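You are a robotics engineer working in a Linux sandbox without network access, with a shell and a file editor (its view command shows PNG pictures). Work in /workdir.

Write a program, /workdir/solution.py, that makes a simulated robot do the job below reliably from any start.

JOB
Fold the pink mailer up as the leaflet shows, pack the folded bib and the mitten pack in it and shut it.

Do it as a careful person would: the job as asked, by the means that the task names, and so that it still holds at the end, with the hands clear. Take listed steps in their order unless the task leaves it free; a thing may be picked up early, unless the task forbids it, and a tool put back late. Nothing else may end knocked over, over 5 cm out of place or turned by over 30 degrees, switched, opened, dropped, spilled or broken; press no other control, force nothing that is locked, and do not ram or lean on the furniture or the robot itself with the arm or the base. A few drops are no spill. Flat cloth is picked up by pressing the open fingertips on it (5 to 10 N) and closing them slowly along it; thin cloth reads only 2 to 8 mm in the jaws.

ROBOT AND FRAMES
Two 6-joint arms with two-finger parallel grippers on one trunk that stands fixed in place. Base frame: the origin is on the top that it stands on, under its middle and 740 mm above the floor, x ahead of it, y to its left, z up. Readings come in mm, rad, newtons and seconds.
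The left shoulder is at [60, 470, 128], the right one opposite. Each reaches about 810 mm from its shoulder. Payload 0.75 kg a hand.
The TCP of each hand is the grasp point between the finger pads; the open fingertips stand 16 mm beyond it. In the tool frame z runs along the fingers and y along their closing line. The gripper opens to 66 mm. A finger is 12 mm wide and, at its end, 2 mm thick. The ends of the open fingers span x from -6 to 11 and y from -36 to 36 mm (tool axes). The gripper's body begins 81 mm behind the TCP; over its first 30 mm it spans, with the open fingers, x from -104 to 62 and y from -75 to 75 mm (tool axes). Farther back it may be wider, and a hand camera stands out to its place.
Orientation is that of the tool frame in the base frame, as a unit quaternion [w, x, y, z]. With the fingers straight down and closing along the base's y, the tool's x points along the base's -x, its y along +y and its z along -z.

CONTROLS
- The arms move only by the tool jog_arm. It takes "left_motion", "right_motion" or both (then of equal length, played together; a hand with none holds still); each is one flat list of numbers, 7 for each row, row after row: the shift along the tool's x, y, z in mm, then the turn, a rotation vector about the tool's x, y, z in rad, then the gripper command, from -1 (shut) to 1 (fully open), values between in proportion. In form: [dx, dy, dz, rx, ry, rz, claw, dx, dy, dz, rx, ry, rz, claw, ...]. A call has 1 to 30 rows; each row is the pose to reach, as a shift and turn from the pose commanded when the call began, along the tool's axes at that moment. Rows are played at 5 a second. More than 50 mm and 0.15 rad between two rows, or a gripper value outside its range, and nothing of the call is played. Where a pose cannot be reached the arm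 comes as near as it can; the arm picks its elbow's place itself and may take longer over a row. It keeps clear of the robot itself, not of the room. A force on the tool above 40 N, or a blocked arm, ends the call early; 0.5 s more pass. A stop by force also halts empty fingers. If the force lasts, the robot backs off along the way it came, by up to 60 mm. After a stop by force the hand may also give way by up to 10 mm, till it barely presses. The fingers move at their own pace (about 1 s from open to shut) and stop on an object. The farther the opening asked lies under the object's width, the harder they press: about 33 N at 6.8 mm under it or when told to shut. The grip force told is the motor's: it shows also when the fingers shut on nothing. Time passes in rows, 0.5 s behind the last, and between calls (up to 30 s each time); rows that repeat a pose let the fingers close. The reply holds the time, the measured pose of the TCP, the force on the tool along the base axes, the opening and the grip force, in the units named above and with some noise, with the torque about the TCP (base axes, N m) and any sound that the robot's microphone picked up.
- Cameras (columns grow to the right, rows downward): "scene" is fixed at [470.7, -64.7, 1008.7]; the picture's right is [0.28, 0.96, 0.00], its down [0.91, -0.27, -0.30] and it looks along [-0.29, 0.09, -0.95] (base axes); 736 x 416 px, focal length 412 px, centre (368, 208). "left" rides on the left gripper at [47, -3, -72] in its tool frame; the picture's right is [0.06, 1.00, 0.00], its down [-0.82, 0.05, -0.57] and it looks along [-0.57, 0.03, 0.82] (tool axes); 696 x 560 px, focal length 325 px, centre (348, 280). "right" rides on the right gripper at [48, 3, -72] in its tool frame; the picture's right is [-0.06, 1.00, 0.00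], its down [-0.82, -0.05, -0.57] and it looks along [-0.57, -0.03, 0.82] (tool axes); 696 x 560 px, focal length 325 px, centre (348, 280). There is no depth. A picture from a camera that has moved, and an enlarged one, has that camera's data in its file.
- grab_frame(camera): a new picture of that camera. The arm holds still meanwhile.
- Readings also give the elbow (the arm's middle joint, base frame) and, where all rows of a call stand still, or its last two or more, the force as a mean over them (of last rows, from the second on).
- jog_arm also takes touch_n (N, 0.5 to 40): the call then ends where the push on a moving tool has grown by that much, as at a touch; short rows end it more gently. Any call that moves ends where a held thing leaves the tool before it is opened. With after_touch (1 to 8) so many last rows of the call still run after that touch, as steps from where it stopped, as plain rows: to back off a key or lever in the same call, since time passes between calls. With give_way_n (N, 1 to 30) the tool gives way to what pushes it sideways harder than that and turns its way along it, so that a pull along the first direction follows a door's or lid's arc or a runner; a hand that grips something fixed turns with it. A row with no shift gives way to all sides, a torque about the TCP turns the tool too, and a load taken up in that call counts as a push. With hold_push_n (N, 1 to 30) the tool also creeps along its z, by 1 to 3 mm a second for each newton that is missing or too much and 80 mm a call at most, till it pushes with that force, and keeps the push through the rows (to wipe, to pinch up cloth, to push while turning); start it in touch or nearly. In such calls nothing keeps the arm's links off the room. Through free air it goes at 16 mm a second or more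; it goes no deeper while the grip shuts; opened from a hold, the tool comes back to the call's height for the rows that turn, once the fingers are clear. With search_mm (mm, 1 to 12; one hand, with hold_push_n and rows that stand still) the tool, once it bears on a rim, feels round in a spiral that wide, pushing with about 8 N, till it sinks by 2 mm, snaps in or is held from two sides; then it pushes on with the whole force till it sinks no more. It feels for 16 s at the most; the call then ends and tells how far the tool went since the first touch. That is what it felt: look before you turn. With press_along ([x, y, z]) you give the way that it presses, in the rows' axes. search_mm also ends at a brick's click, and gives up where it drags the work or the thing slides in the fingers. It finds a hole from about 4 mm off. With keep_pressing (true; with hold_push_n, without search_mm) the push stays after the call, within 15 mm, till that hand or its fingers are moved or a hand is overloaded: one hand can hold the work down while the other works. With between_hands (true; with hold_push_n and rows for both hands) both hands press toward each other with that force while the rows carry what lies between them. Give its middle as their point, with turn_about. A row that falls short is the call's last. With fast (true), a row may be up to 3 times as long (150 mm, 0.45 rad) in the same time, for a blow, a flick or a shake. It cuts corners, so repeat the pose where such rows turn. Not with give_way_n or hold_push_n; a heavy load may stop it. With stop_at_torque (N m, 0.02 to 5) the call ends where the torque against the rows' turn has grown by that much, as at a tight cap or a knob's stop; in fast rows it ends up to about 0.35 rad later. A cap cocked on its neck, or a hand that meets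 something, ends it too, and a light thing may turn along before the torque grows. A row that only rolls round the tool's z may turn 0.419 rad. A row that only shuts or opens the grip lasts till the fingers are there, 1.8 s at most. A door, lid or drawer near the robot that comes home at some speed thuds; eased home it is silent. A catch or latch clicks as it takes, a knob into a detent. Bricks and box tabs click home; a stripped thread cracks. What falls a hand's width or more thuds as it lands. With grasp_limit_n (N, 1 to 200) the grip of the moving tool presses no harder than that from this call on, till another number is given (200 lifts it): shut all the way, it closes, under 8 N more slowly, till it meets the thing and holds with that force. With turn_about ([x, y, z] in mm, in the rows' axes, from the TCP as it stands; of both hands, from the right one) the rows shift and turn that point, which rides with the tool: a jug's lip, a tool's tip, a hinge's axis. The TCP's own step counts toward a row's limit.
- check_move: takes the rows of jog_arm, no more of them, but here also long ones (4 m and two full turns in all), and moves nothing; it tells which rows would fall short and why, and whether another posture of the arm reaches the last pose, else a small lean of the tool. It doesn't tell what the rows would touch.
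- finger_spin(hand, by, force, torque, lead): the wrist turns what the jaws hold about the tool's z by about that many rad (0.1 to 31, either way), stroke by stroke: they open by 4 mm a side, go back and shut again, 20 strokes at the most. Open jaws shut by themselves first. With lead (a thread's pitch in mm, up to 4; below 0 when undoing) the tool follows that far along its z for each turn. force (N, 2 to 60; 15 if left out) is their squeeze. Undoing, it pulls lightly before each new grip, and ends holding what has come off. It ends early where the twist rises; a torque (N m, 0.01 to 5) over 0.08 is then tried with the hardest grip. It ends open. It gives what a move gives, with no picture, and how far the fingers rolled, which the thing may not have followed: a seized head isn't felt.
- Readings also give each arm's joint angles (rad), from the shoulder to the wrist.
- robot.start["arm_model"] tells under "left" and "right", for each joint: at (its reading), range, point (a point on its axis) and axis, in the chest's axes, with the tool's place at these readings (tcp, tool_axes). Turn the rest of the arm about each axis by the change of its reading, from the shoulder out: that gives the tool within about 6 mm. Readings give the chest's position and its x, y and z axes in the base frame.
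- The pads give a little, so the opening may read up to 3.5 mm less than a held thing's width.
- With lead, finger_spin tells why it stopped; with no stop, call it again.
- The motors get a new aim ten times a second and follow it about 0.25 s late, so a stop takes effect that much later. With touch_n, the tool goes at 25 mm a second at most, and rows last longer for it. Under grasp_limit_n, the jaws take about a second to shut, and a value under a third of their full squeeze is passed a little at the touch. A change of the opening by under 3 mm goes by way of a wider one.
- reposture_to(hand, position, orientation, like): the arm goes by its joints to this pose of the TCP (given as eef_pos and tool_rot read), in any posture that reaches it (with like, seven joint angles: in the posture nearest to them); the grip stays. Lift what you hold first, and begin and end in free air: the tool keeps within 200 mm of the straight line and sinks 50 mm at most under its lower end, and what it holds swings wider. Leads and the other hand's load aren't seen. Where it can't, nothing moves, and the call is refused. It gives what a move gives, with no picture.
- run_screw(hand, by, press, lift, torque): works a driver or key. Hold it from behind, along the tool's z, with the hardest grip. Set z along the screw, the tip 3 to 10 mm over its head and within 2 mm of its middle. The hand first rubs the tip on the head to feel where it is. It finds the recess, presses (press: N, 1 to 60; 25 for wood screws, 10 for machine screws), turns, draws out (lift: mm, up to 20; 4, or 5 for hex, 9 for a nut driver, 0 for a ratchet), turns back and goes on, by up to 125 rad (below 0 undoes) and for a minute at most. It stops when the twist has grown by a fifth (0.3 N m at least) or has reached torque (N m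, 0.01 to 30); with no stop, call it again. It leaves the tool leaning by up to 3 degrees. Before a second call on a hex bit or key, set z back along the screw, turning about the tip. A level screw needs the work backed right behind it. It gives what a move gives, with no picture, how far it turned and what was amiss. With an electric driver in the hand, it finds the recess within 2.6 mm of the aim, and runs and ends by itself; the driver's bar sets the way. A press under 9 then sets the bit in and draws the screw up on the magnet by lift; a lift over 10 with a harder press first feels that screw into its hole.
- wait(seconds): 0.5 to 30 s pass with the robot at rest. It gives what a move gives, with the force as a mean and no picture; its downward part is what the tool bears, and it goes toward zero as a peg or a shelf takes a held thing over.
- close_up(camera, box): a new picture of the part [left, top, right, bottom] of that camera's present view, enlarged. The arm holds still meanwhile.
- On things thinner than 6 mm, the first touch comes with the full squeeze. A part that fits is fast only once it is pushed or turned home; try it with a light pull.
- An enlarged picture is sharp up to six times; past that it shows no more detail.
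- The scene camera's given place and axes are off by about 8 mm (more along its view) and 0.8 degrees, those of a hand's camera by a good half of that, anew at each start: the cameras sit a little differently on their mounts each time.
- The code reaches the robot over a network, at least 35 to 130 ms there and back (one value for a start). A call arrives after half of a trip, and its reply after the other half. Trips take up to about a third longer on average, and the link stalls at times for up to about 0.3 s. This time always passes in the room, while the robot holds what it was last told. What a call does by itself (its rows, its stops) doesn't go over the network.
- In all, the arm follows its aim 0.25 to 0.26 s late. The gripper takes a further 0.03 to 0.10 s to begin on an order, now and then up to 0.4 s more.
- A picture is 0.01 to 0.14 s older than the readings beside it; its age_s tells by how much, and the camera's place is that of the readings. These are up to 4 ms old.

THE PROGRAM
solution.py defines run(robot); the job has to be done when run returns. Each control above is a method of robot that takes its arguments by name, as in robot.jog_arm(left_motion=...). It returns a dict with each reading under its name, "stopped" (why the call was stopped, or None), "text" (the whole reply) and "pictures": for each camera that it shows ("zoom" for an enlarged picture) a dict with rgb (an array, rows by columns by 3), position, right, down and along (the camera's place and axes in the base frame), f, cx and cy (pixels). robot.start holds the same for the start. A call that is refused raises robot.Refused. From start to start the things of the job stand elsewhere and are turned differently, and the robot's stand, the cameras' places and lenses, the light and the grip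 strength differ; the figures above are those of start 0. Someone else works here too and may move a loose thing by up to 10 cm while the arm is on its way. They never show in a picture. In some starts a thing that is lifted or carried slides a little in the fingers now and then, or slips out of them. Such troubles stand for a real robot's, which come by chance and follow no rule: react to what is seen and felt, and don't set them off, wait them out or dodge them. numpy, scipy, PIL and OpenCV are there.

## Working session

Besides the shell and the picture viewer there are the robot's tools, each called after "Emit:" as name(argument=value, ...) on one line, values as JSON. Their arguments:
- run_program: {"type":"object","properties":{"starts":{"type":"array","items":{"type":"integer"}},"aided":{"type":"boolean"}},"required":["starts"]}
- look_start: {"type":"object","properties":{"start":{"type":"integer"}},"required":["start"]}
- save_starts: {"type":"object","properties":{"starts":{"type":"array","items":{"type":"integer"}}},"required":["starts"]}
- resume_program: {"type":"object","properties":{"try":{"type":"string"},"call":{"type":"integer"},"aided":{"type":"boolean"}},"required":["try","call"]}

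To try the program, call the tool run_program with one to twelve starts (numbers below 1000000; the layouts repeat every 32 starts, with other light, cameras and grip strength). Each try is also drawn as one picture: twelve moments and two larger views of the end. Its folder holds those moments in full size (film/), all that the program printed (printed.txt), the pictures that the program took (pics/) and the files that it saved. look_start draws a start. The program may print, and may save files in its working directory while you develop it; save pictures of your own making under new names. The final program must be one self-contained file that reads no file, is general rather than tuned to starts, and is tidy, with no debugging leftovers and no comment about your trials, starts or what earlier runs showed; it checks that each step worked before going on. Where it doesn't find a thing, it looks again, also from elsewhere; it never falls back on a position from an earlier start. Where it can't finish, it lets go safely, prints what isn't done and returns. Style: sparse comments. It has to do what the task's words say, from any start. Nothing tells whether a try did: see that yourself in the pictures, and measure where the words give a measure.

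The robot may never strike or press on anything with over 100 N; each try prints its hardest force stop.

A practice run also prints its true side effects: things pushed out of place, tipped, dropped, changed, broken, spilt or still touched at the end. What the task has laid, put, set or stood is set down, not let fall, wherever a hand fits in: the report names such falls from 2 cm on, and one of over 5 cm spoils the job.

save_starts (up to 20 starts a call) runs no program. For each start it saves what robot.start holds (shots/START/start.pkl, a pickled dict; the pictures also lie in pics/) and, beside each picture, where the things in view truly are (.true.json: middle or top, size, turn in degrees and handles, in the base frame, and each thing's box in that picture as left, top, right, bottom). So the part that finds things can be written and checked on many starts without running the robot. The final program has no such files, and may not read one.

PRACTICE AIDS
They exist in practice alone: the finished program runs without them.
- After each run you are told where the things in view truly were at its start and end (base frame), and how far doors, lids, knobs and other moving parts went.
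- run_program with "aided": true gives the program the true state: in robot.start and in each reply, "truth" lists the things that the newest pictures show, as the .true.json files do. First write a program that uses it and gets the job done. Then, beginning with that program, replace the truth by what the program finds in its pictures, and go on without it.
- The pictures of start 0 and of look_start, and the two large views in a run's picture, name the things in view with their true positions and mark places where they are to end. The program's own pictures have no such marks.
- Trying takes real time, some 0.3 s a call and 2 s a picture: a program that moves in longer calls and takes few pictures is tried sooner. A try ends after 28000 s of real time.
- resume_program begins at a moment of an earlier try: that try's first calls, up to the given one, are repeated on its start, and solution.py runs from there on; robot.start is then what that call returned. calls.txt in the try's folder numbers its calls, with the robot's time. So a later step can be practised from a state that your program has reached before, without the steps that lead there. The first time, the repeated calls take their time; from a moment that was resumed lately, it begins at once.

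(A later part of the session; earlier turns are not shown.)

```bash
cd /workdir; cat dev/dbg.py dev/full.py dev/mk.sh dev/ed.py dev/dry2.py dev/dry.py dev/mont.py dev/r1.py
```

```text
# ---- development helpers
import pickle, os, collections
np.set_printoptions(precision=1, suppress=True, linewidth=200)
TRUTH = {}
SEEN = set()
def short(n): return n.replace('pink mailer ', '').replace('right ', 'R').replace('left ', 'L').replace(' wall', '').replace('wall ', '').replace(' ', '_')
class Spy:
    def __init__(s, robot): s._r = robot; s.start = robot.start; s.Refused = robot.Refused; s.calls = 0; s.note(robot.start)
    def note(s, r):
        if 'truth' in r:
            SEEN.clear()
            for t in r['truth']: TRUTH[short(t['name'])] = t; SEEN.add(short(t['name']))
        if r.get('stopped'): print('   STOP', r['stopped'][:150])
        extra = [l[:160] for l in r['text'].split('\n') if l and 'left_eef_pos' in r and not l.startswith(('clock', 'left_', 'right_', 'chest', 'left joints', 'right joints', 'stop'))]
        if extra: print('   TXT', extra)
        return r
    def __getattr__(s, n):
        def f(**k): s.calls += 1; return s.note(getattr(s._r, n)(**k))
        return f
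def true_box():
    m = TRUTH['pink_mailer']; return flat(*m['centre'][:2], m['yaw'] - 90)
def angles():
    m = TRUTH.get('pink_mailer')
    if not m: return ''
    return ' '.join(f"{n[:3]}:{fm(TRUTH[n]['centre'],0)},{TRUTH[n]['yaw']:.0f},t{TRUTH[n]['tilt']}" for n in ('folded_bib','mitten_pack') if n in TRUTH) + ' ' + f"B{m['centre'][0]:.0f},{m['centre'][1]:.0f},{m['centre'][2]:.0f} {m['yaw']-90:.0f}° " + (f"t{m['tilt']} " if m['tilt'] else '') + ' '.join(f"{n}={t['now']:.0f}" for n, t in sorted(TRUTH.items()) if abs(t.get('now', 0)) > 0.4)
def fm(v,n=1): return ','.join(f'{x:.{n}f}' for x in np.round(v,n)+0)
def show(rig, tag, box, *hands):
    o = f"#{rig.robot.calls} {tag}"
    for h in hands:
        a = rig[h]; T = inv(box) @ a.tip; G = inv(box) @ a.target
        o += f" |{h[0]} {fm(G[:3,3],0)} e {fm(T[:3,3]-G[:3,3])} F {fm(box[:3,:3].T@a.force,0)}" + (f" w{a.opening:.1f}" if 0.5<a.opening<65 else '')
    print(o, '|', angles())
def save(rig, name, **more):
    pickle.dump(dict(more, arms=rig.arms if False else {h: {k: v for k, v in vars(a).items()} for h, a in rig.arms.items()}), open(name + '.pkl', 'wb'))
    print('saved', name, 'at call', rig.robot.calls)
def restore(robot, blob):
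    d = pickle.loads(blob); rig = Rig.__new__(Rig); rig.robot = robot; rig.reply = robot.start; rig.arms = {}; rig.clicks = 0
    for h, v in d['arms'].items():
        a = Arm.__new__(Arm); vars(a).update(v); rig.arms[h] = a
        q = a.q; a.read(robot.start)
        off = apart(a.tip_at(q), a.tip)[0]; print('  restore', h, round(off,1))
        if off > 6:
            a.grip = -1 if a.opening < 8 else grip_for(a.opening); a.rebase()
    return rig, d
import atexit
LOG = []
_play = Rig.play
def _logged(s, tracks, *a, **k):
    r = _play(s, tracks, *a, **k)
    LOG.append(dict(call=s.robot.calls, moved=list(tracks), reply={k: v for k, v in s.reply.items() if k not in ('pictures', 'text')},
                    **{h: dict(q=x.q, aim=x.aim, command=x.command, heading=x.heading.copy(), n=len(tracks.get(h, [])), last=[t[0] for t in tracks.get(h, [])[-3:]]) for h, x in s.arms.items()}))
    return r
Rig.play = _logged
def dump_log(): pickle.dump(LOG, open('log.pkl', 'wb'))
JOB = [None]
def note(rig, tag, hand=None, more=None):
    box = JOB[0].base if JOB[0] else np.eye(4)
    o = f"#{rig.robot.calls} {tag}"
    if hand:
        a = rig[hand]; T = inv(box) @ a.tip; G = inv(box) @ a.target
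        o += f" {hand[0]} {fm(G[:3,3],0)} e {fm(T[:3,3]-G[:3,3],0)} P {fm(box[:3,:3].T@a.push,0)} F{np.linalg.norm(rig['left'].force):.0f}/{np.linalg.norm(rig['right'].force):.0f}" + (f" w{a.opening:.0f}" if 0.5<a.opening<65 else '')
    if more is not None and tag != 'follow': o += ' ' + fm(more)
    now = angles().split(); print(o, '|', ' '.join(w for w in now if w not in PREV)); PREV[:] = now
PREV = []
def resume(robot):
    quiet()
    robot = Spy(robot); rig, d = restore(robot, BLOB); job = Job.__new__(Job); JOB[0] = job
    job.robot, job.rig, job.base, job.bias = robot, rig, d['blank'], d.get('bias'); job.angles = defaultdict(float, d.get('angles', {}))
    job.packs, job.scene, job.scene_fix, job.lead = {}, None, np.eye(4), 'left'; vars(job).update(d.get('more', {})); return job
def quiet():
    import sys
    if not DRY[0] and os.getcwd() != '/tmp': sys.stdout = open('log.txt', 'w', buffering=1)
def begin(robot):
    quiet()
    job = JOB[0] = Job(Spy(robot)); job.bias = None; return job
def relook(job):
    if 'centre' not in TRUTH.get('pink_mailer', {}): return
    if job.bias is None: job.bias = job.base @ inv(true_box())
    e = inv(job.bias @ true_box()) @ job.base
    if np.linalg.norm(e[:2,3]) > 3 or abs(yaw_of(e)) > 2: print('  relook off', fm(e[:2,3]), round(yaw_of(e),1))
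    job.base = job.bias @ true_box()
    for k, v in true_angles().items(): job.angles[k] = v
def tname(k): return {'flap': 'tuck_flap'}.get(k, k.replace('left ', 'R').replace('right ', 'L').replace('wing', 'lid_wing').replace(' ', '_'))
def true_angles(): return {k: TRUTH[tname(k)]['now'] for k in panels(collections.defaultdict(float)) if tname(k) in TRUTH and k != 'base'}
def keep(job, name):
    more = {k: v for k, v in vars(job).items() if k not in ('robot', 'rig', 'base', 'bias', 'angles')}
    if more['scene']: more['scene'] = dict(more['scene'], rgb=np.zeros(more['scene']['rgb'].shape[:2] + (0,), 'u1'))
    save(job.rig, name, blank=job.base, bias=job.bias, angles=dict(job.angles), more=more)
ASSUME = {}
TOUCH = set()
def EV(k,d): return float(os.environ.get(k,d))

DRY = [False]
def aided_look(job, hand=None):
    if DRY[0]: return 0
    before = job.base; guess = dict(job.angles); views = {}
    for h in HANDS:
        if h == hand or abs(job.rig[h].aim - parked(job.rig[h])).max() > 0.1: views[h] = job.view(h)
    views['scene'] = job.close_view(); fresh = 'pink_mailer' in SEEN
    if not fresh: job.rig.picture('scene'); fresh = 'pink_mailer' in SEEN
    if fresh: relook(job)
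    else: print('  box not seen')
    pickle.dump(dict(views=views, before=before, guess=guess, base=job.base, fresh=fresh, angles=true_angles(), truth=dict(TRUTH), seen=set(SEEN), bias=job.bias,
                     hands={h: (job.rig[h].tip, job.rig[h].opening) for h in HANDS}), open(f'look{job.robot.calls:03d}.pkl', 'wb'))
    note(job.rig, 'look'); return apart(before, job.base)[0]
def stages(job, names):
    for st in STAGES:
        if names is None or st.__name__ in names.split():
            try: st(job)
            except Failed as e: print('FAILED', st.__name__, e); keep(job, 'failed'); return
            if st is survey and not DRY[0] and 'pink_mailer' in TRUTH: relook(job); print('bias', fm((job.base[:2,3]-true_box()[:2,3])), round(yaw_of(job.bias),2))
            keep(job, st.__name__)
look=aided_look
look=aided_look
def run(robot):
    stages(begin(robot),None)
#!/bin/bash
# mk.sh experiment.py [state.pkl]
cd /workdir
cat src/[a-y]_*.py dev/dbg.py > solution.py
if [ -n "$2" ]; then python3 -c "import sys;print('BLOB =',repr(open('$2','rb').read()))" >> solution.py; fi
cat $1 >> solution.py
python3 -m py_compile solution.py
import re
def sub(path, a, b, n=1):
    path='/workdir/'+path; s=open(path).read(); assert s.count(a)>=1, (path,a); open(path,'w').write(s.replace(a,b) if n==0 else s.replace(a,b,n))
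def subfn(path, name, new):
    path='/workdir/'+path; s=open(path).read(); i=s.index('def '+name+'('); j=re.search(r'\n\n\n|\n*\Z', s[i:]).start()+i
    open(path,'w').write(s[:i]+new.strip('\n')+s[j:])
# dry run of the stages after survey for given layouts: dry2.py layouts stages
import sys,os,pickle,subprocess
src=open('/workdir/dev/dry.py').read(); a=src.index("f=Fake()")
exec(src[:a]); os.chdir('/tmp'); g['DRY'][0]=True; LAY=pickle.load(open('/workdir/dev/layouts.pkl','rb')); g['TRUTH'].clear()
g['keep']=lambda *a:None
_r=Fake.reply
def reply(s):
    r=_r(s)
    for h in s.arms:
        if s.g[h]==-1: r[h+'_grip_width']=HELD[0]
    return r
HELD=[2.4]; Fake.reply=reply
g['Job'].view=lambda s,*a:(None,None)
for n in eval(sys.argv[1]):
    f=Fake(); o=io.StringIO(); WARN.clear(); l=LAY[n]
    try:
        with contextlib.redirect_stdout(o):
            job=g['resume'](f); job.angles.clear(); job.base=g['flat'](*l['box']); flat=g['flat']
            where={'bib':flat(*l.get('folded bib',(150,-300,20))),'mitten pack':flat(*l.get('mitten pack',(150,300,20)))}
            job.rig.swing({h:g['parked'](job.rig[h]) for h in g['HANDS']}); WARN.clear()
            g['find_pack']=lambda p,c,name,*a:job.packs.get(name,where[name])
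            for st in sys.argv[2].split():
                job.packs.clear() if st=='clear_table' else 0; HELD[0]=50 if st in('clear_table','pack') else 2.4; WARN.append(st); g['stages'](job,st)
        print('==',n,'ok',round(f.t),'s')
    except Exception: print('==',n,traceback.format_exc()[-500:])
    print('\n'.join([x[:110] for x in o.getvalue().split('\n') if 'TIGHT' in x or 'FAILED' in x]+[w[:150] for w in WARN if w[0]!='#' or any(k in w for k in os.environ.get('K','swing,limit,j5,hand/,pole,table').split(','))]))
# kinematic dry run of solution.py (needs a BLOB state)
import os,runpy,sys,io,contextlib,numpy as np,pickle,traceback
G=runpy.run_path('/workdir/solution.py'); g=G['run'].__globals__
class Refused(Exception): pass
class Fake:
    Refused=Refused
    def __init__(s):
        d=pickle.loads(G['BLOB']); s.cmd={h:v['command'].copy() for h,v in d['arms'].items()}; s.t=0
        s.arms={}
        for h,v in d['arms'].items():
            a=G['Arm'].__new__(G['Arm']); vars(a).update(v); s.arms[h]=a
        s.q={h:a.q for h,a in s.arms.items()}; s.g={h:a.grip for h,a in s.arms.items()}; s.start=s.reply(); s.n=0
    def reply(s):
        r={'stopped':None,'text':'','clock':s.t,'pictures':{k:None for k in('left','right','scene','zoom')}}
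        for h,a in s.arms.items():
            s.q[h]=a.inverse(s.cmd[h],s.q[h])[0]; T=a.nominal(s.q[h]+a.lag[:,0]*a.gravity(s.q[h])); x,y,z,w=G['Rotation'].from_matrix(T[:3,:3]).as_quat()
            r.update({h+'_eef_pos':T[:3,3],h+'_tool_rot':[w,x,y,z],h+'_joint angles':np.insert(s.q[h],2,0),h+'_grip_width':33*(1+s.g[h]),h+'_wrist_force':[0,0,0]})
        return r
    def jog_arm(s,**k):
        s.n+=1
        for h in s.cmd:
            mm=k.get(h+"_motion")
            if mm is None: continue
            m=np.array(mm).reshape(-1,7); prev=np.eye(4); f=3 if k.get('fast') else 1
            for r in m:
                T=G['pose'](G['expm'](r[3:6]),r[:3]); dd,aa=G['apart'](prev,T); prev=T
                if dd>50*f or aa>.15*f: raise Refused(f'row too long {dd} {aa}')
                s.q[h]=s.arms[h].inverse(s.cmd[h]@T,s.q[h])[0]
            s.cmd[h]=s.cmd[h]@T; s.g[h]=m[-1,6]
        s.t+=len(m)*.2+.6
        return s.reply()
    def reposture_to(s,hand,position,orientation,like=None):
        w,x,y,z=orientation; s.cmd[hand]=G['pose'](G['Rotation'].from_quat([x,y,z,w]).as_matrix(),position); s.t+=1; s.q[hand]=np.delete(like,2) if like else s.q[hand]; return s.reply()
    def check_move(s,**k): return {'text':''}
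    def wait(s,seconds): s.t+=seconds; return s.reply()
    def grab_frame(s,camera): return s.reply()
    def close_up(s,**k): return s.reply()
import collections; g['TRUTH'].update({k:{'now':20.0} for k in 'front back lid tuck_flap Rfront_ear Lfront_ear Rback_ear Lback_ear Router Rtop Rinner Louter Ltop Linner Rlid_wing Llid_wing'.split()})
GEO=dict(g); exec(open('/workdir/dev/geo.py').read(),GEO); WARN=[]
_p=g['Rig'].play
def audit(s,tracks,*a,**k):
    import inspect; swing=inspect.stack()[1].function=='swing'; worst={}; n=max(map(len,tracks.values()))
    box=g['JOB'][0].base if g['JOB'][0] else np.eye(4); A={g['tname'](k):v for k,v in g['JOB'][0].angles.items()} if g['JOB'][0] else {}
    for i in sorted(set(list(range(0,n,2))+[n-1])):
        P={h:(s[h].tip_at(tracks[h][min(i,len(tracks[h])-1)][0]),33*(1+tracks[h][min(i,len(tracks[h])-1)][2])) if h in tracks else (s[h].target,33*(1+s[h].grip)) for h in s.arms}
        for h in tracks:
            o=[x for x in P if x!=h][0]; c=GEO['clear'](*P[h],A,box,GEO['cloud'](*P[o]),skip=())
            for kk,v in c.items():
                if (swing or kk[1][0]!='f' or kk[0] in('pole','hand','lid','Rlid_wing','Llid_wing','tuck_flap')) and not (not swing and kk[0] in g['TOUCH']): worst[kk]=min(v,worst.get(kk,99))
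    b=GEO['brief'](worst,int(os.environ.get('LIM',4)))
    j5=[np.degrees(t[0][3:5]) for h in tracks for t in tracks[h]]
    if not swing and min(abs(j[1]) for j in j5)<18: b+=f' j5={min(abs(j[1]) for j in j5):.0f}'
    Q=np.degrees([t[0] for h in tracks for t in tracks[h]]); m=np.minimum(Q-np.degrees(s['left'].limits[:,0]),np.degrees(s['left'].limits[:,1])-Q).min(0)
    if m.min()<6: b+=f' limit j{m.argmin()+1} {m.min():.0f}'
    if b: WARN.append(f"#{s.robot.calls+1} {'swing' if swing else 'move'} {list(tracks)} {b}")
    return _p(s,tracks,*a,**k)
g['Rig'].play=audit
f=Fake(); o=io.StringIO(); import os; os.chdir('/tmp')
try:
    with contextlib.redirect_stdout(o): G['run'](f)
    print('dry ok',f.n,'moves',round(f.t),'s')
except Exception: print(o.getvalue()[-400:]); print(traceback.format_exc()[-700:])
if len(sys.argv)>1: print(o.getvalue())
print('\n'.join(WARN))
import sys,glob
from PIL import Image,ImageDraw
# usage: mont.py cols scale files...
cols=int(sys.argv[1]); sc=float(sys.argv[2]); fs=sys.argv[3:]
ims=[Image.open(f).convert('RGB') for f in fs]
ims=[i.resize((int(i.width*sc),int(i.height*sc)),Image.LANCZOS) for i in ims]
w=max(i.width for i in ims); rows=[ims[i:i+cols] for i in range(0,len(ims),cols)]
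W=Image.new('RGB',(w*cols,sum(max(i.height for i in r) for r in rows))); d=ImageDraw.Draw(W); y=0;k=0
for r in rows:
    for j,i in enumerate(r):
        W.paste(i,(j*w,y)); d.text((j*w+3,y+2),fs[k].split('/')[-1][:-4],fill=(255,255,0)); k+=1
    y+=max(i.height for i in r)
W.save('/tmp/a.png')
def run(robot):
    job = resume(robot); job.scene = job.rig.picture('scene'); stages(job, "fold_back fold_sides pack fold_lid shut")
```

```bash
cd /workdir; cat runs/053_start0/log.txt | cut -c1-230
```

```text
#41 calibrated 8.0,8.0,3.4 | fol:203,-349,9,58,t0 mit:119,347,9,-138,t0 B220,46,2 34°
#42 scene 9.3,0.1,0.0 | 
bias -10.7,0.3 0.01
saved survey at call 42
#49 seen bib r -235,-320,86 e 0,0,-1 P 0,0,0 F2/4 195.6,-347.4,59.3 | 
#51 seen bib r -232,-319,36 e 1,-1,0 P 0,0,0 F1/3 157.6,-296.8,72.0 | fol:165,-298,9,70,t0
#55 seen bib r -235,-255,87 e 0,-1,-1 P 0,0,0 F1/5 156.3,-295.8,68.8 | 
#57 seen bib r -235,-254,36 e 0,0,0 P 0,0,0 F1/3 157.8,-296.0,70.2 | 
#59 gripped r -234,-255,6 e 0,-1,-1 P 0,0,0 F1/6 w51 | fol:166,-298,9,70,t0
#60 carried r -262,-425,7 e 0,0,1 P 0,0,0 F1/3 w51 | fol:236,-451,10,-1,t0
#66 drawn l 104,249,68 e 0,1,0 P 0,0,0 F3/1 | fol:236,-451,9,-1,t0 mit:164,316,9,-137,t0
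#69 seen mitten pack l 106,255,87 e 0,-1,0 P 0,0,0 F4/2 151.6,316.9,42.2 | 
#71 seen mitten pack l 103,257,36 e 0,0,0 P 0,0,0 F3/2 152.0,316.1,42.5 | 
#73 gripped l 103,256,6 e 1,0,0 P 0,0,0 F3/2 w49 | 
#74 carried l 244,325,7 e -1,0,1 P 0,0,0 F4/1 w49 | mit:240,449,9,0,t0
saved clear_table at call 77
#78 look | 
#83 look | 
#87 pry l 78,102,12 e 2,-3,0 P 0,-13,0 F20/23 2.5,131.2,0.9 | B221,42,2
#89 pried l 78,89,43 e 1,1,-2 P 0,-10,-8 F17/23 | Rfront_ear=37
  relook off 1.4,3.9 -0.0
#95 look | Rfront_ear=17
#101 under l 87,99,14 e -1,1,2 P 0,0,0 F13/24 w35 | Rfront_ear=21
#102 pinched l 87,99,14 e 0,1,0 P 0,0,0 F9/22 w2 | Rfront_ear=41
#107 rolled l 31,102,27 e 1,1,0 P 0,0,-8 F7/3 w2 | B215,-1,2 -11° Lfront_ear=-17 Rfront_ear=-25 front=144
  relook off -0.9,3.6 -1.0
#115 look | B216,-4,2 -9° Lfront_ear=-4 Rback_ear=1 Rfront_ear=2 Rlid_wing=1 Router=1 front=83
saved fold_front at call 115
#118 clamped r 54,-30,32 e -2,1,-1 P 0,0,0 F2/4 w2 | B213,-3,2 front=89
  relook off 3.4,1.8 -0.0
#121 look | B229,49,2 -46°
#125 lifted r 49,-30,67 e 0,0,0 P 0,0,0 F2/5 w2 | B228,51,30 t7 Router=0 back=1
#128 under l -87,99,14 e 3,0,2 P 0,0,0 F4/9 w36 | B227,50,5 t4 Louter=1 Rback_ear=10 front=93 lid=0
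#129 pinched l -87,99,14 e 2,-2,2 P 0,0,0 F3/9 w2 | B227,49,3 t2 Rback_ear=40 back=-2 front=91
#137 rolled l -31,102,27 e -1,2,-3 P 0,0,-8 F12/2 w2 | B236,47,2 Lback_ear=-20 Llid_wing=0 Rback_ear=-25 Rfront_ear=1 Router=1 back=145 front=82
  relook off 13.5,11.1 11.0
#145 look | B216,53,2 -57° Lback_ear=-9 Rback_ear=-1 back=81
saved fold_back at call 145
#148 clamped l 54,30,32 e 0,0,0 P 0,0,0 F5/1 w2 | back=80 front=89
#151 look | B225,0,2 6° front=90
#158 squeezed r 49,-64,31 e -2,1,-2 P 0,0,0 F4/4 w11 | B222,2,2 5° Lfront_ear=160
  relook off 2.8,-2.3 1.0
#164 look | Lfront_ear=92
#173 squeezed r -51,-64,32 e 0,0,1 P 0,0,0 F3/2 w11 | B223,4,2 6° Lback_ear=159 Llid_wing=1 back=86
#179 look | B223,3,2 Lback_ear=91 back=83
  relook off 1.3,2.9 -0.0
#187 look | B222,0,2 Router=1 back=82 front=83
saved rightFalse at call 187
#190 clamped r 54,-30,32 e 0,0,-1 P 0,0,0 F2/5 w2 | B221,1,2 front=89
#193 look | B225,0,2 -6° back=81 front=90
#200 squeezed l 49,64,31 e -2,-1,1 P 0,0,0 F2/4 w12 | B222,-2,2 Rfront_ear=163
  relook off 2.8,2.3 -0.0
#206 look | Rfront_ear=94
#215 squeezed l -51,64,32 e 2,1,1 P 0,0,0 F2/3 w12 | B222,-3,2 Rback_ear=160 back=92
#221 look | B223,-2,2 -7° Rback_ear=94 back=86
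#226 lifted r 56,-33,45 e 0,0,0 P 0,0,0 F3/7 w2 | B223,-1,14 t6 Louter=3 Ltop=0 back=84 front=82
#228 under l 20,173,67 e -1,0,0 P 0,0,1 F5/12 | B224,-1,2 -8° Louter=1 Rinner=5 Router=16 Rtop=6 back=83 front=90
#229 raised l 20,59,124 e 0,-2,1 P 0,-1,0 F5/11 | Rinner=6 Router=88
#230 off l 20,226,74 e 0,-2,0 P 0,0,0 F4/11 | Rinner=1 Router=45 Rtop=1
#233 look | 
#236 over l 17,70,47 e 0,1,-1 P 0,0,-2 F3/12 | Rinner=12 Router=90 Rtop=80
#237 home l 17,85,31 e 0,1,-1 P 0,0,0 F5/9 w11 | B224,0,2 -7° Rback_ear=90 Rfront_ear=90 Rinner=106 Rtop=70 back=84
#244 on ear r -36,-85,41 e -1,-1,0 P 0,0,0 F3/5 w2 | B224,-2,2 -8° Lback_ear=90 Louter=0 Rinner=109 Rtop=71 front=83
#245 upright r -30,-85,37 e -3,-2,1 P 0,0,-7 F3/15 w2 | B223,-2,2 Lback_ear=91 Rinner=108 Rtop=72 back=91
#246 pinched l 17,85,31 e 2,0,-1 P 0,0,0 F5/14 w9 | Rinner=109
#247 pressed l 17,85,16 e 2,0,8 P 0,0,-22 F31/15 w9 | B224,-2,2 Rinner=105 Rtop=75
#248 eased l 17,85,24 e 1,2,1 P 0,0,-6 F2/13 w9 | B223,-1,2 Rinner=104 Rtop=76
#249 opened l 17,85,24 e 0,1,1 P 0,0,-6 F1/14 w31 | Rinner=103
#253 look | 
   TXT ['heard: click, click']
#256 pressed l 14,83,67 e 0,0,-1 P 0,0,-8 F13/13 w5 | B224,-1,2 Rinner=99 Rtop=80
#257 pressed l 14,83,67 e 1,0,-1 P 0,0,-14 F18/14 w5 | Rinner=98 Rtop=81
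#258 pressed l 14,83,67 e 1,0,-1 P 0,0,-20 F23/13 w5 | Rinner=96 Rtop=84
#259 clicks 2.0 | 
#265 look | B225,0,2
saved leftTrue at call 265
#268 clamped l 54,30,32 e 1,-1,0 P 0,0,0 F6/2 w2 | B224,0,2 front=89
#271 look | B224,1,2 6°
#273 lifted l 56,33,45 e 0,-1,0 P 0,0,0 F6/2 w2 | B224,1,20 t5
#275 under r 20,-173,67 e -2,0,-1 P 0,0,1 F10/5 | B225,0,2 7° Linner=6 Louter=16 Ltop=6
#276 raised r 20,-59,124 e -1,2,-1 P 0,1,0 F8/5 | B224,0,2 Linner=5 Louter=87
#277 off r 20,-226,74 e 1,1,0 P 0,0,0 F9/5 | Linner=1 Louter=45 Ltop=1
#280 look | 
#283 over r 17,-70,47 e 0,-2,-2 P 0,0,-2 F10/3 | Linner=11 Louter=90 Ltop=84
#284 home r 17,-85,31 e -1,4,-1 P 0,0,0 F8/4 w20 | B224,-2,3 6° t1 Lback_ear=90 Lfront_ear=89 Linner=64 Louter=89 Ltop=97
#285 pinched r 17,-85,31 e -1,4,-1 P 0,0,0 F7/3 w21 | B223,-2,3 Linner=65 Ltop=96
#286 pressed r 17,-85,16 e -2,5,5 P 0,0,-22 F8/26 w23 | B223,-2,2 Linner=66
#287 eased r 17,-85,21 e -3,4,0 P 0,0,-6 F7/5 w22 | B222,-2,2 Linner=68 Ltop=95
#288 opened r 17,-85,21 e -3,2,1 P 0,0,-6 F7/3 w31 | Lback_ear=89 Linner=65
#292 look | Linner=38 Louter=50 Ltop=56
#292 TIGHT r 36,-93,97 e 1,-2,0 P 0,0,0 F9/3 w31 2.5,0.5 | 
#295 pressed r 14,-83,67 e 1,-1,-1 P 0,0,-8 F8/13 w5 | Lfront_ear=90 Linner=48 Louter=45 Ltop=72
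#296 pressed r 14,-83,67 e 1,-1,-1 P 0,0,-14 F8/16 w5 | Linner=49 Ltop=71
#297 pressed r 14,-83,67 e 1,-1,-1 P 0,0,-20 F9/24 w4 | Linner=51 Ltop=69 front=90
#298 pressed r 14,-83,67 e 1,-1,-2 P 0,0,-26 F8/29 w4 | Linner=52 Ltop=68
#299 clicks 0.0 | Linner=38 Louter=48 Ltop=56
#305 look | 
saved rightTrue at call 305
saved fold_sides at call 305
#308 seen bib r -29,-450,87 e 1,-1,0 P 0,0,0 F2/3 230.4,-452.9,-0.5 | 
#310 seen bib r -28,-451,36 e 0,-1,-1 P 0,0,0 F3/2 230.8,-452.7,0.0 | 
#312 gripped r -28,-451,7 e 0,-1,-1 P 0,0,0 F2/2 w51 | fol:236,-453,9,0,t0
#313 carried r 25,-175,16 e 0,-1,-2 P 0,0,0 F3/5 w51 | fol:264,-178,19,95,t0
#314 carried r 9,0,84 e 0,-1,-1 P 0,0,0 F2/10 w51 | fol:232,-5,87,95,t9 B220,6,2 7° Linner=43
#315 carried r -9,0,15 e 8,2,19 P 0,0,0 F1/22 w51 | fol:222,-4,40,100,t34 B219,6,2 6° Linner=38 Louter=50 back=88 lid=-4
#316 laid r -9,0,15 e 3,1,4 P 0,0,0 F2/9 w58 | fol:215,-9,12,96,t0 7° Rback_ear=89 Rfront_ear=89 back=86 front=86 lid=-3
  relook off 3.1,-7.4 -1.0
#320 look | fol:213,-9,12,96,t0 B218,5,2 lid=-2
#322 look | Ltop=53
#325 seen mitten pack l 77,441,87 e 0,-1,-1 P 0,0,0 F5/4 229.1,451.3,0.0 | 
#327 seen mitten pack l 76,440,36 e 1,-1,0 P 0,0,0 F2/4 229.5,451.5,0.0 | 
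#329 gripped l 76,440,7 e 0,-1,0 P 0,0,0 F5/3 w49 | mit:240,448,9,0,t0
#330 carried l 25,175,16 e 0,0,-1 P 0,0,0 F6/2 w49 | mit:221,183,19,-83,t0
#331 carried l 9,0,84 e 0,0,-1 P 0,0,0 F7/3 w49 | mit:227,7,84,-82,t9
#332 carried l -9,0,33 e 2,0,0 P 0,0,0 F5/2 w49 | mit:210,5,33,-82,t9 B217,5,2 back=85 lid=-3
#333 laid l -9,0,33 e 1,1,-2 P 0,0,0 F3/2 w56 | mit:209,5,29,-83,t0
#337 look | fol:212,-10,12,95,t0 mit:208,4,29,-83,t0 B216,5,2 6° lid=-2
#339 look | 
saved pack at call 339
#343 clamped r 54,12,34 e -1,2,-1 P 0,0,0 F3/5 w2 | fol:210,-10,12,96,t0 mit:206,4,29,-83,t0 B214,5,2 7° Louter=49 Rfront_ear=90 front=88 lid=-1
  relook off 3.4,2.2 1.0
#346 look | fol:229,-35,12,82,t0 mit:229,-21,29,-96,t0 B237,-22,2 -7° front=89
#351 pinched l -73,50,200 e 1,0,2 P 0,0,0 F3/5 w2 | fol:229,-37,12,82,t0 mit:229,-22,29,-96,t0 B237,-24,2 Rtop=83 lid=-0 tuck_flap=-0
#353 turned l -39,50,165 e 4,1,-1 P 0,0,0 F2/4 w2 | mit:229,-23,29,-96,t0 B236,-24,2 back=83 lid=3 tuck_flap=102
#359 look | lid=2 tuck_flap=56
#366 squeezed l -61,50,115 e 1,1,1 P 0,0,0 F5/4 w11 | fol:231,-40,12,83,t0 mit:231,-26,29,-95,t0 B239,-27,2 -6° Rback_ear=90 Rlid_wing=161 front=90
  relook off -3.3,2.7 -1.0
#372 look | mit:231,-25,29,-96,t0 Rlid_wing=94 lid=1
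#379 look | fol:230,-40,12,83,t0 mit:230,-26,29,-95,t0 B238,-27,2
#382 clamped l 54,-12,34 e 0,-1,-1 P 0,0,0 F7/3 w2 | 
  relook off 0.3,-3.3 -0.0
#385 look | fol:235,8,12,95,t0 mit:232,22,30,-83,t0 B240,23,2 6°
#392 squeezed r -62,-50,115 e -2,-1,-3 P 0,0,0 F5/6 w11 | fol:245,19,13,95,t1 mit:243,33,31,-84,t1 B249,32,3 t1 Llid_wing=16 back=86 front=91 lid=4
  relook off -4.5,-3.5 -1.0
#398 look | fol:242,9,13,97,t1 mit:239,23,30,-82,t1 B244,27,3 7° Llid_wing=10 Ltop=56 back=88 lid=8
#401 TIGHT l 54,5,81 e 1,0,2 P 0,0,0 F3/4 w40 1.2,-0.2 | fol:243,10,12,97,t0 mit:240,23,29,-82,t0 B245,27,2 8° Louter=48 lid=1
#405 look | lid=0 tuck_flap=55
saved fold_lid at call 405
#405 TIGHT l 107,361,230 e 0,1,-1 P 0,0,0 F2/4 3.9,3.5 | 
#409 rim l 0,85,66 e 1,-1,0 P 0,0,-16 F15/2 | fol:243,9,12,97,t0 B245,26,2
#413 steered r -40,30,188 e 0,1,-1 P 1,0,-1 F17/8 | fol:244,9,12,97,t0 mit:240,22,29,-82,t0 Llid_wing=5 back=89 lid=9 tuck_flap=63
#414 steered r -19,30,167 e -5,1,1 P 0,0,-2 F17/4 | Llid_wing=4 lid=10 tuck_flap=87
#415 steered r -4,30,137 e -10,2,-3 P -1,0,-2 F17/3 | B246,26,2 Llid_wing=3 back=90 lid=7 tuck_flap=57
#416 steered r 5,30,120 e -23,4,13 P -1,0,-3 F21/22 w56 | mit:240,23,30,-82,t0 Rback_ear=91 Rfront_ear=91 back=91 lid=6 tuck_flap=60
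#417 steered r 11,30,108 e -28,8,21 P -1,0,-3 F23/31 w51 | fol:244,9,14,97,t1 mit:241,23,31,-82,t1 B246,26,3 t1 Llid_wing=-11 lid=7 tuck_flap=68
#418 steered r 14,30,98 e -26,9,27 P -1,0,-3 F26/33 w51 | fol:245,9,15,97,t2 mit:241,24,32,-81,t2 B247,27,4 t2 Linner=39 Llid_wing=-22 back=90 lid=15 tuck_flap=70
#419 steered r 17,30,89 e -19,8,29 P -1,0,-3 F18/27 w52 | fol:245,10,13,97,t1 mit:242,24,31,-81,t1 B247,27,3 t1 Llid_wing=-17 back=91 lid=22 tuck_flap=69
#420 steered r 22,30,82 e -17,8,29 P -1,0,-3 F16/27 w52 | fol:246,10,13,98,t1 mit:242,24,30,-81,t1 B248,27,2 Llid_wing=-20 lid=29
#421 steered r 29,30,84 e -19,7,31 P 2,0,-5 F15/23 w59 | fol:247,11,12,98,t0 mit:243,24,29,-81,t0 B249,28,2 9° Llid_wing=-18 lid=28 tuck_flap=55
   STOP stopped in row 5 (right hand): the held thing left the tool; the commanded pose is now the measured one
#423 steered r 32,30,82 e 6,1,3 P 1,0,-6 F17/11 w46 | Llid_wing=-11 lid=74 tuck_flap=-62
#424 steered r 33,30,77 e 5,0,6 P 1,0,-6 F20/12 w46 | lid=79 tuck_flap=-77
#425 steered r 33,30,69 e 1,-1,3 P 0,0,-8 F19/13 w46 | Llid_wing=-10 back=87 lid=92 tuck_flap=-89
#426 pressed r 33,30,69 e 1,-1,2 P 0,0,-8 F20/11 w46 | fol:247,10,12,98,t0 lid=93
#427 off r 34,30,111 e -1,-1,-2 P 0,0,0 F20/3 w46 | Llid_wing=-8 lid=63 tuck_flap=-48
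  relook off -26.0,23.4 -3.0
#435 look | fol:273,-8,12,101,t0 mit:269,5,29,-78,t0 B275,9,2 11° Linner=42 Louter=22 Ltop=62 Rback_ear=90 Rfront_ear=90 back=88 lid=55 tuck_flap=-43
saved shut at call 435
```

```bash
cd /workdir; for s in 8 17 21; do echo "=== $s"; sed -n '/saved fold_front/,/saved fold_sides/p' runs/053_start$s/log.txt | cut -c1-170 | grep -v "relook\|squeezed\|clamped"; done
```

```text
=== 8
saved fold_front at call 107
#113 look | B216,-48,2 45° front=90
#117 lifted l 49,30,67 e 0,0,-1 P 0,0,0 F3/2 w2 | B215,-49,29 t7 Louter=1 back=1 front=89
#120 under r -87,-99,14 e 2,-1,2 P 0,0,0 F10/4 w36 | B214,-49,5 t3 Lback_ear=10 Louter=0 Router=1 front=92 lid=0
#121 pinched r -87,-99,14 e 1,1,2 P 0,0,0 F11/4 w2 | B214,-49,2 t1 Lback_ear=41 Louter=1 back=-1 front=90
#129 rolled r -31,-102,27 e -3,-2,-2 P 0,0,-8 F1/14 w2 | B222,-47,2 Lback_ear=-23 Rback_ear=-20 back=145 front=82
#137 look | B204,-53,2 56° Lback_ear=-1 Rback_ear=-8 back=81
saved fold_back at call 137
#143 look | B214,-1,2 -6° front=90
#156 look | Rfront_ear=92
#171 look | B211,-2,2 -6° Rback_ear=93 back=84
#179 look | back=83 front=83
saved leftFalse at call 179
#185 look | B212,2,2 6°
#198 look | B209,4,2 Lfront_ear=93
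#213 look | B210,4,2 6° Lback_ear=94 back=85
#221 look | B209,5,2 back=84 front=83
saved rightFalse at call 221
#227 look | B213,-2,2 -6° back=82 front=90
#229 lifted r 56,-33,45 e 0,0,1 P 0,0,0 F2/7 w2 | B213,-3,13 t6 Louter=3 front=82
#231 under l 20,173,67 e -2,0,0 P 0,0,1 F5/11 | B213,-3,2 Louter=1 Rinner=6 Router=15 Rtop=7 back=81 front=90
#232 raised l 20,59,124 e -1,-1,1 P 0,-1,0 F7/10 | Router=86 Rtop=6
#233 off l 20,226,74 e 0,0,1 P 0,0,0 F6/9 | Rinner=1 Router=44 Rtop=1
#236 look | 
#239 over l 17,70,47 e 0,0,0 P 0,0,-2 F4/11 | B213,-2,2 Rback_ear=94 Rinner=17 Router=90 Rtop=75
   STOP stopped in row 16 (left hand): the held thing left the tool; the commanded pose is now the measured one
#241 home l 17,85,31 e -1,0,-3 P 0,0,0 F4/10 w9 | B212,-2,2 Rback_ear=90 Rfront_ear=90 Rinner=110 Rtop=70 back=82
#249 on ear r -36,-85,41 e 0,1,1 P 0,0,0 F3/4 w2 | B215,-2,4 t1 Lback_ear=91 back=83 front=89
#250 upright r -30,-85,37 e 0,1,1 P 0,0,-7 F4/12 w2 | B214,-2,3 back=91 front=83
#251 pinched l 17,85,31 e 2,1,1 P 0,0,0 F5/13 w9 | B214,-1,3
#252 pressed l 17,85,16 e 1,2,-10 P 0,0,-22 F15/11 w9 | B214,-1,2 Rinner=108 Rtop=72
#253 eased l 17,85,6 e 0,2,-1 P 0,0,-6 F11/10 w9 | Rinner=106 Rtop=74
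#254 opened l 17,85,6 e 1,7,-4 P 0,0,-6 F15/11 w28 | B215,-2,2 Rinner=103 Rtop=76
#258 look | 
   TXT ['heard: click, click']
#263 pressed l 14,83,67 e 0,0,0 P 0,0,-8 F12/12 w3 | Rinner=99 Rtop=80
#264 pressed l 14,83,67 e 0,0,0 P 0,0,-14 F18/11 w2 | 
#265 pressed l 14,83,67 e 1,0,-1 P 0,0,-20 F23/10 w3 | B215,-1,2 Rtop=82
#266 clicks 2.0 | Rinner=98
#272 look | B216,-1,2 Rtop=81
saved leftTrue at call 272
#278 look | B211,-1,2 6° front=90
#280 lifted l 56,33,45 e 0,0,0 P 0,0,0 F6/4 w2 | B211,-1,19 t5
#282 under r 20,-173,67 e -1,0,0 P 0,0,1 F9/5 | B211,-3,2 7° Linner=6 Louter=16 Ltop=7
#283 raised r 20,-59,124 e 0,1,1 P 0,1,0 F9/7 | Ltop=6
#284 off r 20,-226,74 e 0,0,0 P 0,0,0 F10/5 | Linner=1 Ltop=1
#287 look | 
#290 over r 17,-70,47 e 1,-1,0 P 0,0,-2 F10/4 | Linner=12 Louter=90 Ltop=80
#291 home r 17,-85,31 e 0,4,0 P 0,0,0 F8/5 w20 | B211,-5,3 t1 Lback_ear=90 Lfront_ear=89 Linner=65 Louter=89 Ltop=97
#292 pinched r 17,-85,31 e -1,3,0 P 0,0,0 F7/4 w21 | Ltop=96
#293 pressed r 17,-85,16 e 0,4,2 P 0,0,-22 F7/22 w24 | B211,-5,2 Linner=66
#294 eased r 17,-85,18 e -1,3,0 P 0,0,-6 F6/6 w22 | B210,-5,2 Lback_ear=89 Linner=76 Ltop=89
#295 opened r 17,-85,18 e -2,3,1 P 0,0,-6 F7/4 w30 | Linner=72 Ltop=88
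#299 look | Linner=41 Louter=50 Ltop=56
#302 pressed r 14,-83,67 e 0,-1,-1 P 0,0,-8 F6/9 w3 | Linner=50 Louter=47 Ltop=70
#303 pressed r 14,-83,67 e 0,-1,-1 P 0,0,-14 F8/17 w3 | Linner=52 Ltop=68
#304 pressed r 14,-83,67 e 0,-1,-2 P 0,0,-20 F8/23 w2 | Lfront_ear=90 Linner=54 Ltop=66
#305 pressed r 14,-83,67 e 0,-1,-2 P 0,0,-26 F8/28 w2 | Linner=56 Ltop=64
#306 clicks 0.0 | Linner=41 Louter=48 Ltop=56
#312 look | B210,-7,2
saved rightTrue at call 312
saved fold_sides at call 312
=== 17
saved fold_front at call 113
#119 look | B224,46,2 -47°
#123 lifted r 49,-30,67 e 0,-2,-5 P 0,0,0 F2/3 w2 | B222,46,26 t6 Router=1 back=1
#126 under l -87,99,14 e 2,1,3 P 0,0,0 F5/8 w36 | B222,48,5 -46° t4 Louter=1 Rback_ear=10 front=93 lid=0
#127 pinched l -87,99,14 e 1,0,2 P 0,0,0 F4/9 w2 | B223,47,3 -47° t1 Rback_ear=41 back=-2 front=90
#135 rolled l -31,102,27 e -2,2,-2 P 0,0,-8 F13/2 w2 | B228,46,2 -46° Lback_ear=-19 Rback_ear=-24 Rfront_ear=2 Router=0 back=145 front=82
#143 look | B207,53,2 -57° Lback_ear=-8 Rback_ear=-1 back=79
saved fold_back at call 143
#149 look | B217,0,2 6° Router=0
#162 look | Lfront_ear=92
#177 look | B215,1,2 6° Lback_ear=92 back=85
#185 look | B215,0,2 back=84 front=83
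saved rightFalse at call 185
#191 look | B215,-2,2 -7° back=82
#204 look | Rfront_ear=92
#219 look | B214,-4,2 -7° Rback_ear=95 back=85 lid=-0
#224 lifted r 56,-33,45 e 1,0,0 P 0,0,0 F3/7 w2 | B215,-4,13 t6 Louter=3 Ltop=0 back=84 front=82
#226 under l 20,173,67 e -1,0,0 P 0,0,1 F5/13 | B214,-6,2 -8° t1 Louter=1 Rinner=6 Router=15 Rtop=7 back=82 front=90
#227 raised l 20,59,124 e 0,-2,0 P 0,-1,0 F7/12 | Router=86 Rtop=6
#228 off l 20,226,74 e 0,-1,-1 P 0,0,0 F6/12 | Rinner=1 Router=44 Rtop=1
#231 look | 
#234 over l 17,70,47 e 1,0,0 P 0,0,-2 F4/12 | Rinner=12 Router=90 Rtop=81
   STOP stopped in row 16 (left hand): the held thing left the tool; the commanded pose is now the measured one
#236 home l 17,85,31 e 0,1,-2 P 0,0,0 F7/14 w8 | -7° Rback_ear=90 Rfront_ear=90 Rinner=110 Rtop=70 back=83
   STOP stopped in row 1 (left hand): the held thing left the tool; the commanded pose is now the measured one
   STOP stopped in row 2 (left hand): the held thing left the tool; the commanded pose is now the measured one
   STOP stopped in row 5 (left hand): the held thing left the tool; the commanded pose is now the measured one
   STOP stopped in row 2 (left hand): the held thing left the tool; the commanded pose is now the measured one
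#248 on ear r -36,-85,41 e 0,1,1 P 0,0,0 F5/5 w2 | B213,-5,2 -8° Lback_ear=90 front=83
#249 upright r -30,-85,37 e 0,1,2 P 0,0,-7 F4/16 w2 | Lback_ear=91 Rinner=109 Rtop=71 back=91
#250 pinched l 17,85,31 e 0,2,-2 P 0,0,0 F5/15 w9 | 
#251 pressed l 17,85,16 e -1,2,-11 P 0,0,-22 F17/15 w9 | Rinner=106 Rtop=75
#252 eased l 17,85,5 e -1,2,-1 P 0,0,-6 F12/13 w9 | Rinner=104 Rtop=76
#253 opened l 17,85,5 e -1,8,-3 P 0,0,-6 F16/13 w29 | B214,-5,2 Rinner=101 Rtop=78
#257 look | 
   TXT ['heard: click, click']
#261 pressed l 14,83,67 e 1,0,0 P 0,0,-8 F13/13 w4 | Rinner=99 Rtop=80
#262 pressed l 14,83,67 e 2,0,-1 P 0,0,-14 F17/14 w3 | 
#263 pressed l 14,83,67 e 2,0,-1 P 0,0,-20 F22/14 w3 | Lfront_ear=91 Rinner=98 Rtop=82
#264 clicks 2.0 | 
#271 look | B215,-5,2 -9°
saved leftTrue at call 271
#277 look | B217,2,2 6° front=90
#279 lifted l 56,33,45 e -1,0,-1 P 0,0,0 F7/3 w2 | B216,4,17 t5
#281 under r 20,-173,67 e -2,-1,-1 P 0,0,1 F9/5 | B219,2,2 7° Linner=6 Louter=16 Ltop=7
#282 raised r 20,-59,124 e -1,0,0 P 0,1,0 F10/6 | Louter=85 Ltop=6
#283 off r 20,-226,74 e 1,0,1 P 0,0,0 F11/5 | Linner=1 Ltop=1
#286 look | 
#289 over r 17,-70,47 e 0,0,-1 P 0,0,-2 F10/4 | Linner=11 Louter=90 Ltop=82
#290 home r 17,-85,31 e -2,4,-1 P 0,0,0 F7/4 w20 | B217,0,3 t1 Lback_ear=90 Lfront_ear=89 Linner=65 Louter=89 Ltop=97
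#291 pinched r 17,-85,31 e -2,4,-1 P 0,0,0 F8/4 w21 | Ltop=96
#292 pressed r 17,-85,16 e -2,4,6 P 0,0,-22 F7/26 w22 | B217,0,2 Linner=66
#293 eased r 17,-85,22 e -2,4,0 P 0,0,-6 F6/3 w22 | Linner=67 Ltop=95
#294 opened r 17,-85,22 e -2,3,1 P 0,0,-6 F7/2 w30 | B216,0,2 Lback_ear=89 Linner=64
#298 look | Linner=38 Louter=50 Ltop=56
#298 TIGHT r 35,-94,97 e -1,-2,-3 P 0,0,0 F8/2 w30 2.4,0.4 | 
#301 pressed r 14,-83,67 e 0,0,-1 P 0,0,-8 F7/10 w4 | 6° Linner=47 Louter=45 Ltop=73
#302 pressed r 14,-83,67 e 0,-1,-1 P 0,0,-14 F7/16 w4 | Linner=49 Ltop=71
#303 pressed r 14,-83,67 e 0,-1,-1 P 0,0,-20 F8/19 w4 | Linner=50 Louter=44
#304 pressed r 14,-83,67 e 0,-1,-1 P 0,0,-26 F8/27 w4 | Lback_ear=90 Lfront_ear=90 Linner=53 Louter=45 Ltop=68
#305 clicks 0.0 | Linner=38 Louter=48 Ltop=56
#311 look | B217,0,2 7°
saved rightTrue at call 311
saved fold_sides at call 311
=== 21
saved fold_front at call 120
#126 look | B218,49,2 -45° front=90
#130 lifted r 49,-30,67 e 0,-1,0 P 0,0,0 F2/4 w2 | B217,50,31 t7 Router=0 back=1 front=89
#133 under l -87,99,14 e 2,1,2 P 0,0,0 F4/10 w36 | B216,50,5 t4 Louter=1 Rback_ear=10 front=93 lid=0
#134 pinched l -87,99,14 e 2,0,3 P 0,0,0 F3/11 w2 | B217,50,3 t2 Rback_ear=41 back=-2 front=91
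#142 rolled l -31,102,27 e -2,2,-2 P 0,0,-8 F12/1 w2 | B220,49,2 Lback_ear=-19 Llid_wing=1 Rback_ear=-23 Router=1 back=145 front=82
#150 look | B201,55,2 -55° Lback_ear=-8 Router=0 back=80
saved fold_back at call 150
#156 look | B208,2,2 6° front=90
#169 look | Lfront_ear=93
#184 look | B207,4,2 7° Lback_ear=92 back=82
#192 look | front=83
saved rightFalse at call 192
#198 look | B209,-1,2 -6° back=80
#211 look | Rfront_ear=93
#226 look | B207,-3,2 -6° Rback_ear=94 back=85
#231 lifted r 56,-33,45 e 1,1,0 P 0,0,0 F2/7 w2 | B207,-6,6 t5 Louter=1 Rfront_ear=92 back=82 front=81
#233 under l 20,173,67 e 3,7,0 P 0,0,1 F15/29 | B215,-17,2 -5° Rinner=21 Rtop=14 front=89
#234 raised l 20,59,124 e -1,-3,2 P 0,-1,0 F6/15 | B214,-9,2 -6° front=90
#235 off l 20,226,74 e -1,0,0 P 0,0,0 F3/14 | Rinner=17 Rtop=-2
#238 look | 
#241 over l 17,70,47 e 0,1,-2 P 0,0,-2 F3/13 | B214,-8,2 front=91
#242 home l 17,85,31 e 1,1,0 P 0,0,0 F6/11 w10 | B214,-7,2
#249 on ear r -36,-85,41 e 0,-1,0 P 0,0,0 F3/6 w2 | B212,-9,2 Lback_ear=90 back=81 front=83
#250 upright r -30,-85,37 e -1,-1,-1 P 0,0,-7 F3/11 w2 | B211,-10,2 back=93
#251 pinched l 17,85,31 e 2,-1,0 P 0,0,0 F1/12 w3 | Rfront_ear=91
#252 pressed l 17,85,16 e -3,0,-10 P 0,0,-22 F13/11 w3 | Lback_ear=91 Rfront_ear=90 back=92 front=93
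#253 eased l 17,85,6 e -3,0,-2 P 0,0,-6 F11/11 w3 | front=92
#254 opened l 17,85,6 e -1,4,-4 P 0,0,-6 F11/11 w29 | front=83
#258 look | 
#261 pressed l 14,83,67 e 0,4,-9 P 0,0,-8 F1/10 w5 | B212,-10,2
#262 pressed l 14,83,67 e 0,6,-13 P 0,0,-14 F5/10 w4 | B212,-9,2 Rfront_ear=89 front=84
#263 pressed l 14,83,67 e -3,7,-18 P 0,0,-20 F7/9 w4 | B213,-9,2 -7° Rfront_ear=88 Rtop=-1 front=91
#264 pressed l 14,83,67 e -4,7,-19 P 0,0,-26 F13/9 w4 | Rfront_ear=87 front=93
#265 clicks 0.0 | Rfront_ear=89 front=83 lid=-2
#271 look | B210,-10,2 back=86 lid=-1
saved leftTrue at call 271
#277 look | B209,2,2 7° back=83 front=90
#279 lifted l 56,33,45 e 0,-1,0 P 0,0,0 F7/2 w2 | B208,2,13 t6 Router=3 back=82 front=82
#281 under r 20,-173,67 e -2,0,-1 P 0,0,1 F11/5 | B210,2,2 8° Linner=6 Louter=16 Ltop=7 Router=1 front=90
#282 raised r 20,-59,124 e 0,1,0 P 0,1,0 F10/6 | 7° Louter=86 Ltop=6
#283 off r 20,-226,74 e 1,-1,-1 P 0,0,0 F11/4 | Linner=1 Louter=44 Ltop=1
#286 look | 
#289 over r 17,-70,47 e -1,0,-1 P 0,0,-2 F10/5 | Linner=14 Louter=90 Ltop=80 back=83
#290 home r 17,-85,31 e -1,0,-3 P 0,0,0 F8/5 w9 | B209,2,2 Lback_ear=90 Lfront_ear=90 Linner=109 Ltop=71
#291 pinched r 17,-85,31 e -1,0,-3 P 0,0,0 F9/6 w8 | B209,1,2
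   TXT ['heard: click, click']
#292 pressed r 17,-85,16 e -3,-1,-11 P 0,0,-22 F9/12 w9 | Linner=99 Ltop=81
#293 eased r 17,-85,5 e -3,-1,-1 P 0,0,-6 F9/11 w9 | 
#294 opened r 17,-85,5 e -3,-2,-1 P 0,0,-6 F9/1 w30 | Linner=98
#298 look | 
#301 pressed r 14,-83,67 e 1,1,0 P 0,0,-8 F8/11 w3 | 
#302 pressed r 14,-83,67 e 1,0,0 P 0,0,-14 F9/18 w3 | Lback_ear=89 Ltop=82
#303 pressed r 14,-83,67 e 1,0,-1 P 0,0,-20 F7/21 w3 | Linner=96 Ltop=84
#304 pressed r 14,-83,67 e 1,0,-1 P 0,0,-26 F9/29 w2 | 
#305 clicks 2.0 | 
#311 look | B209,0,2
saved rightTrue at call 311
saved fold_sides at call 311
```

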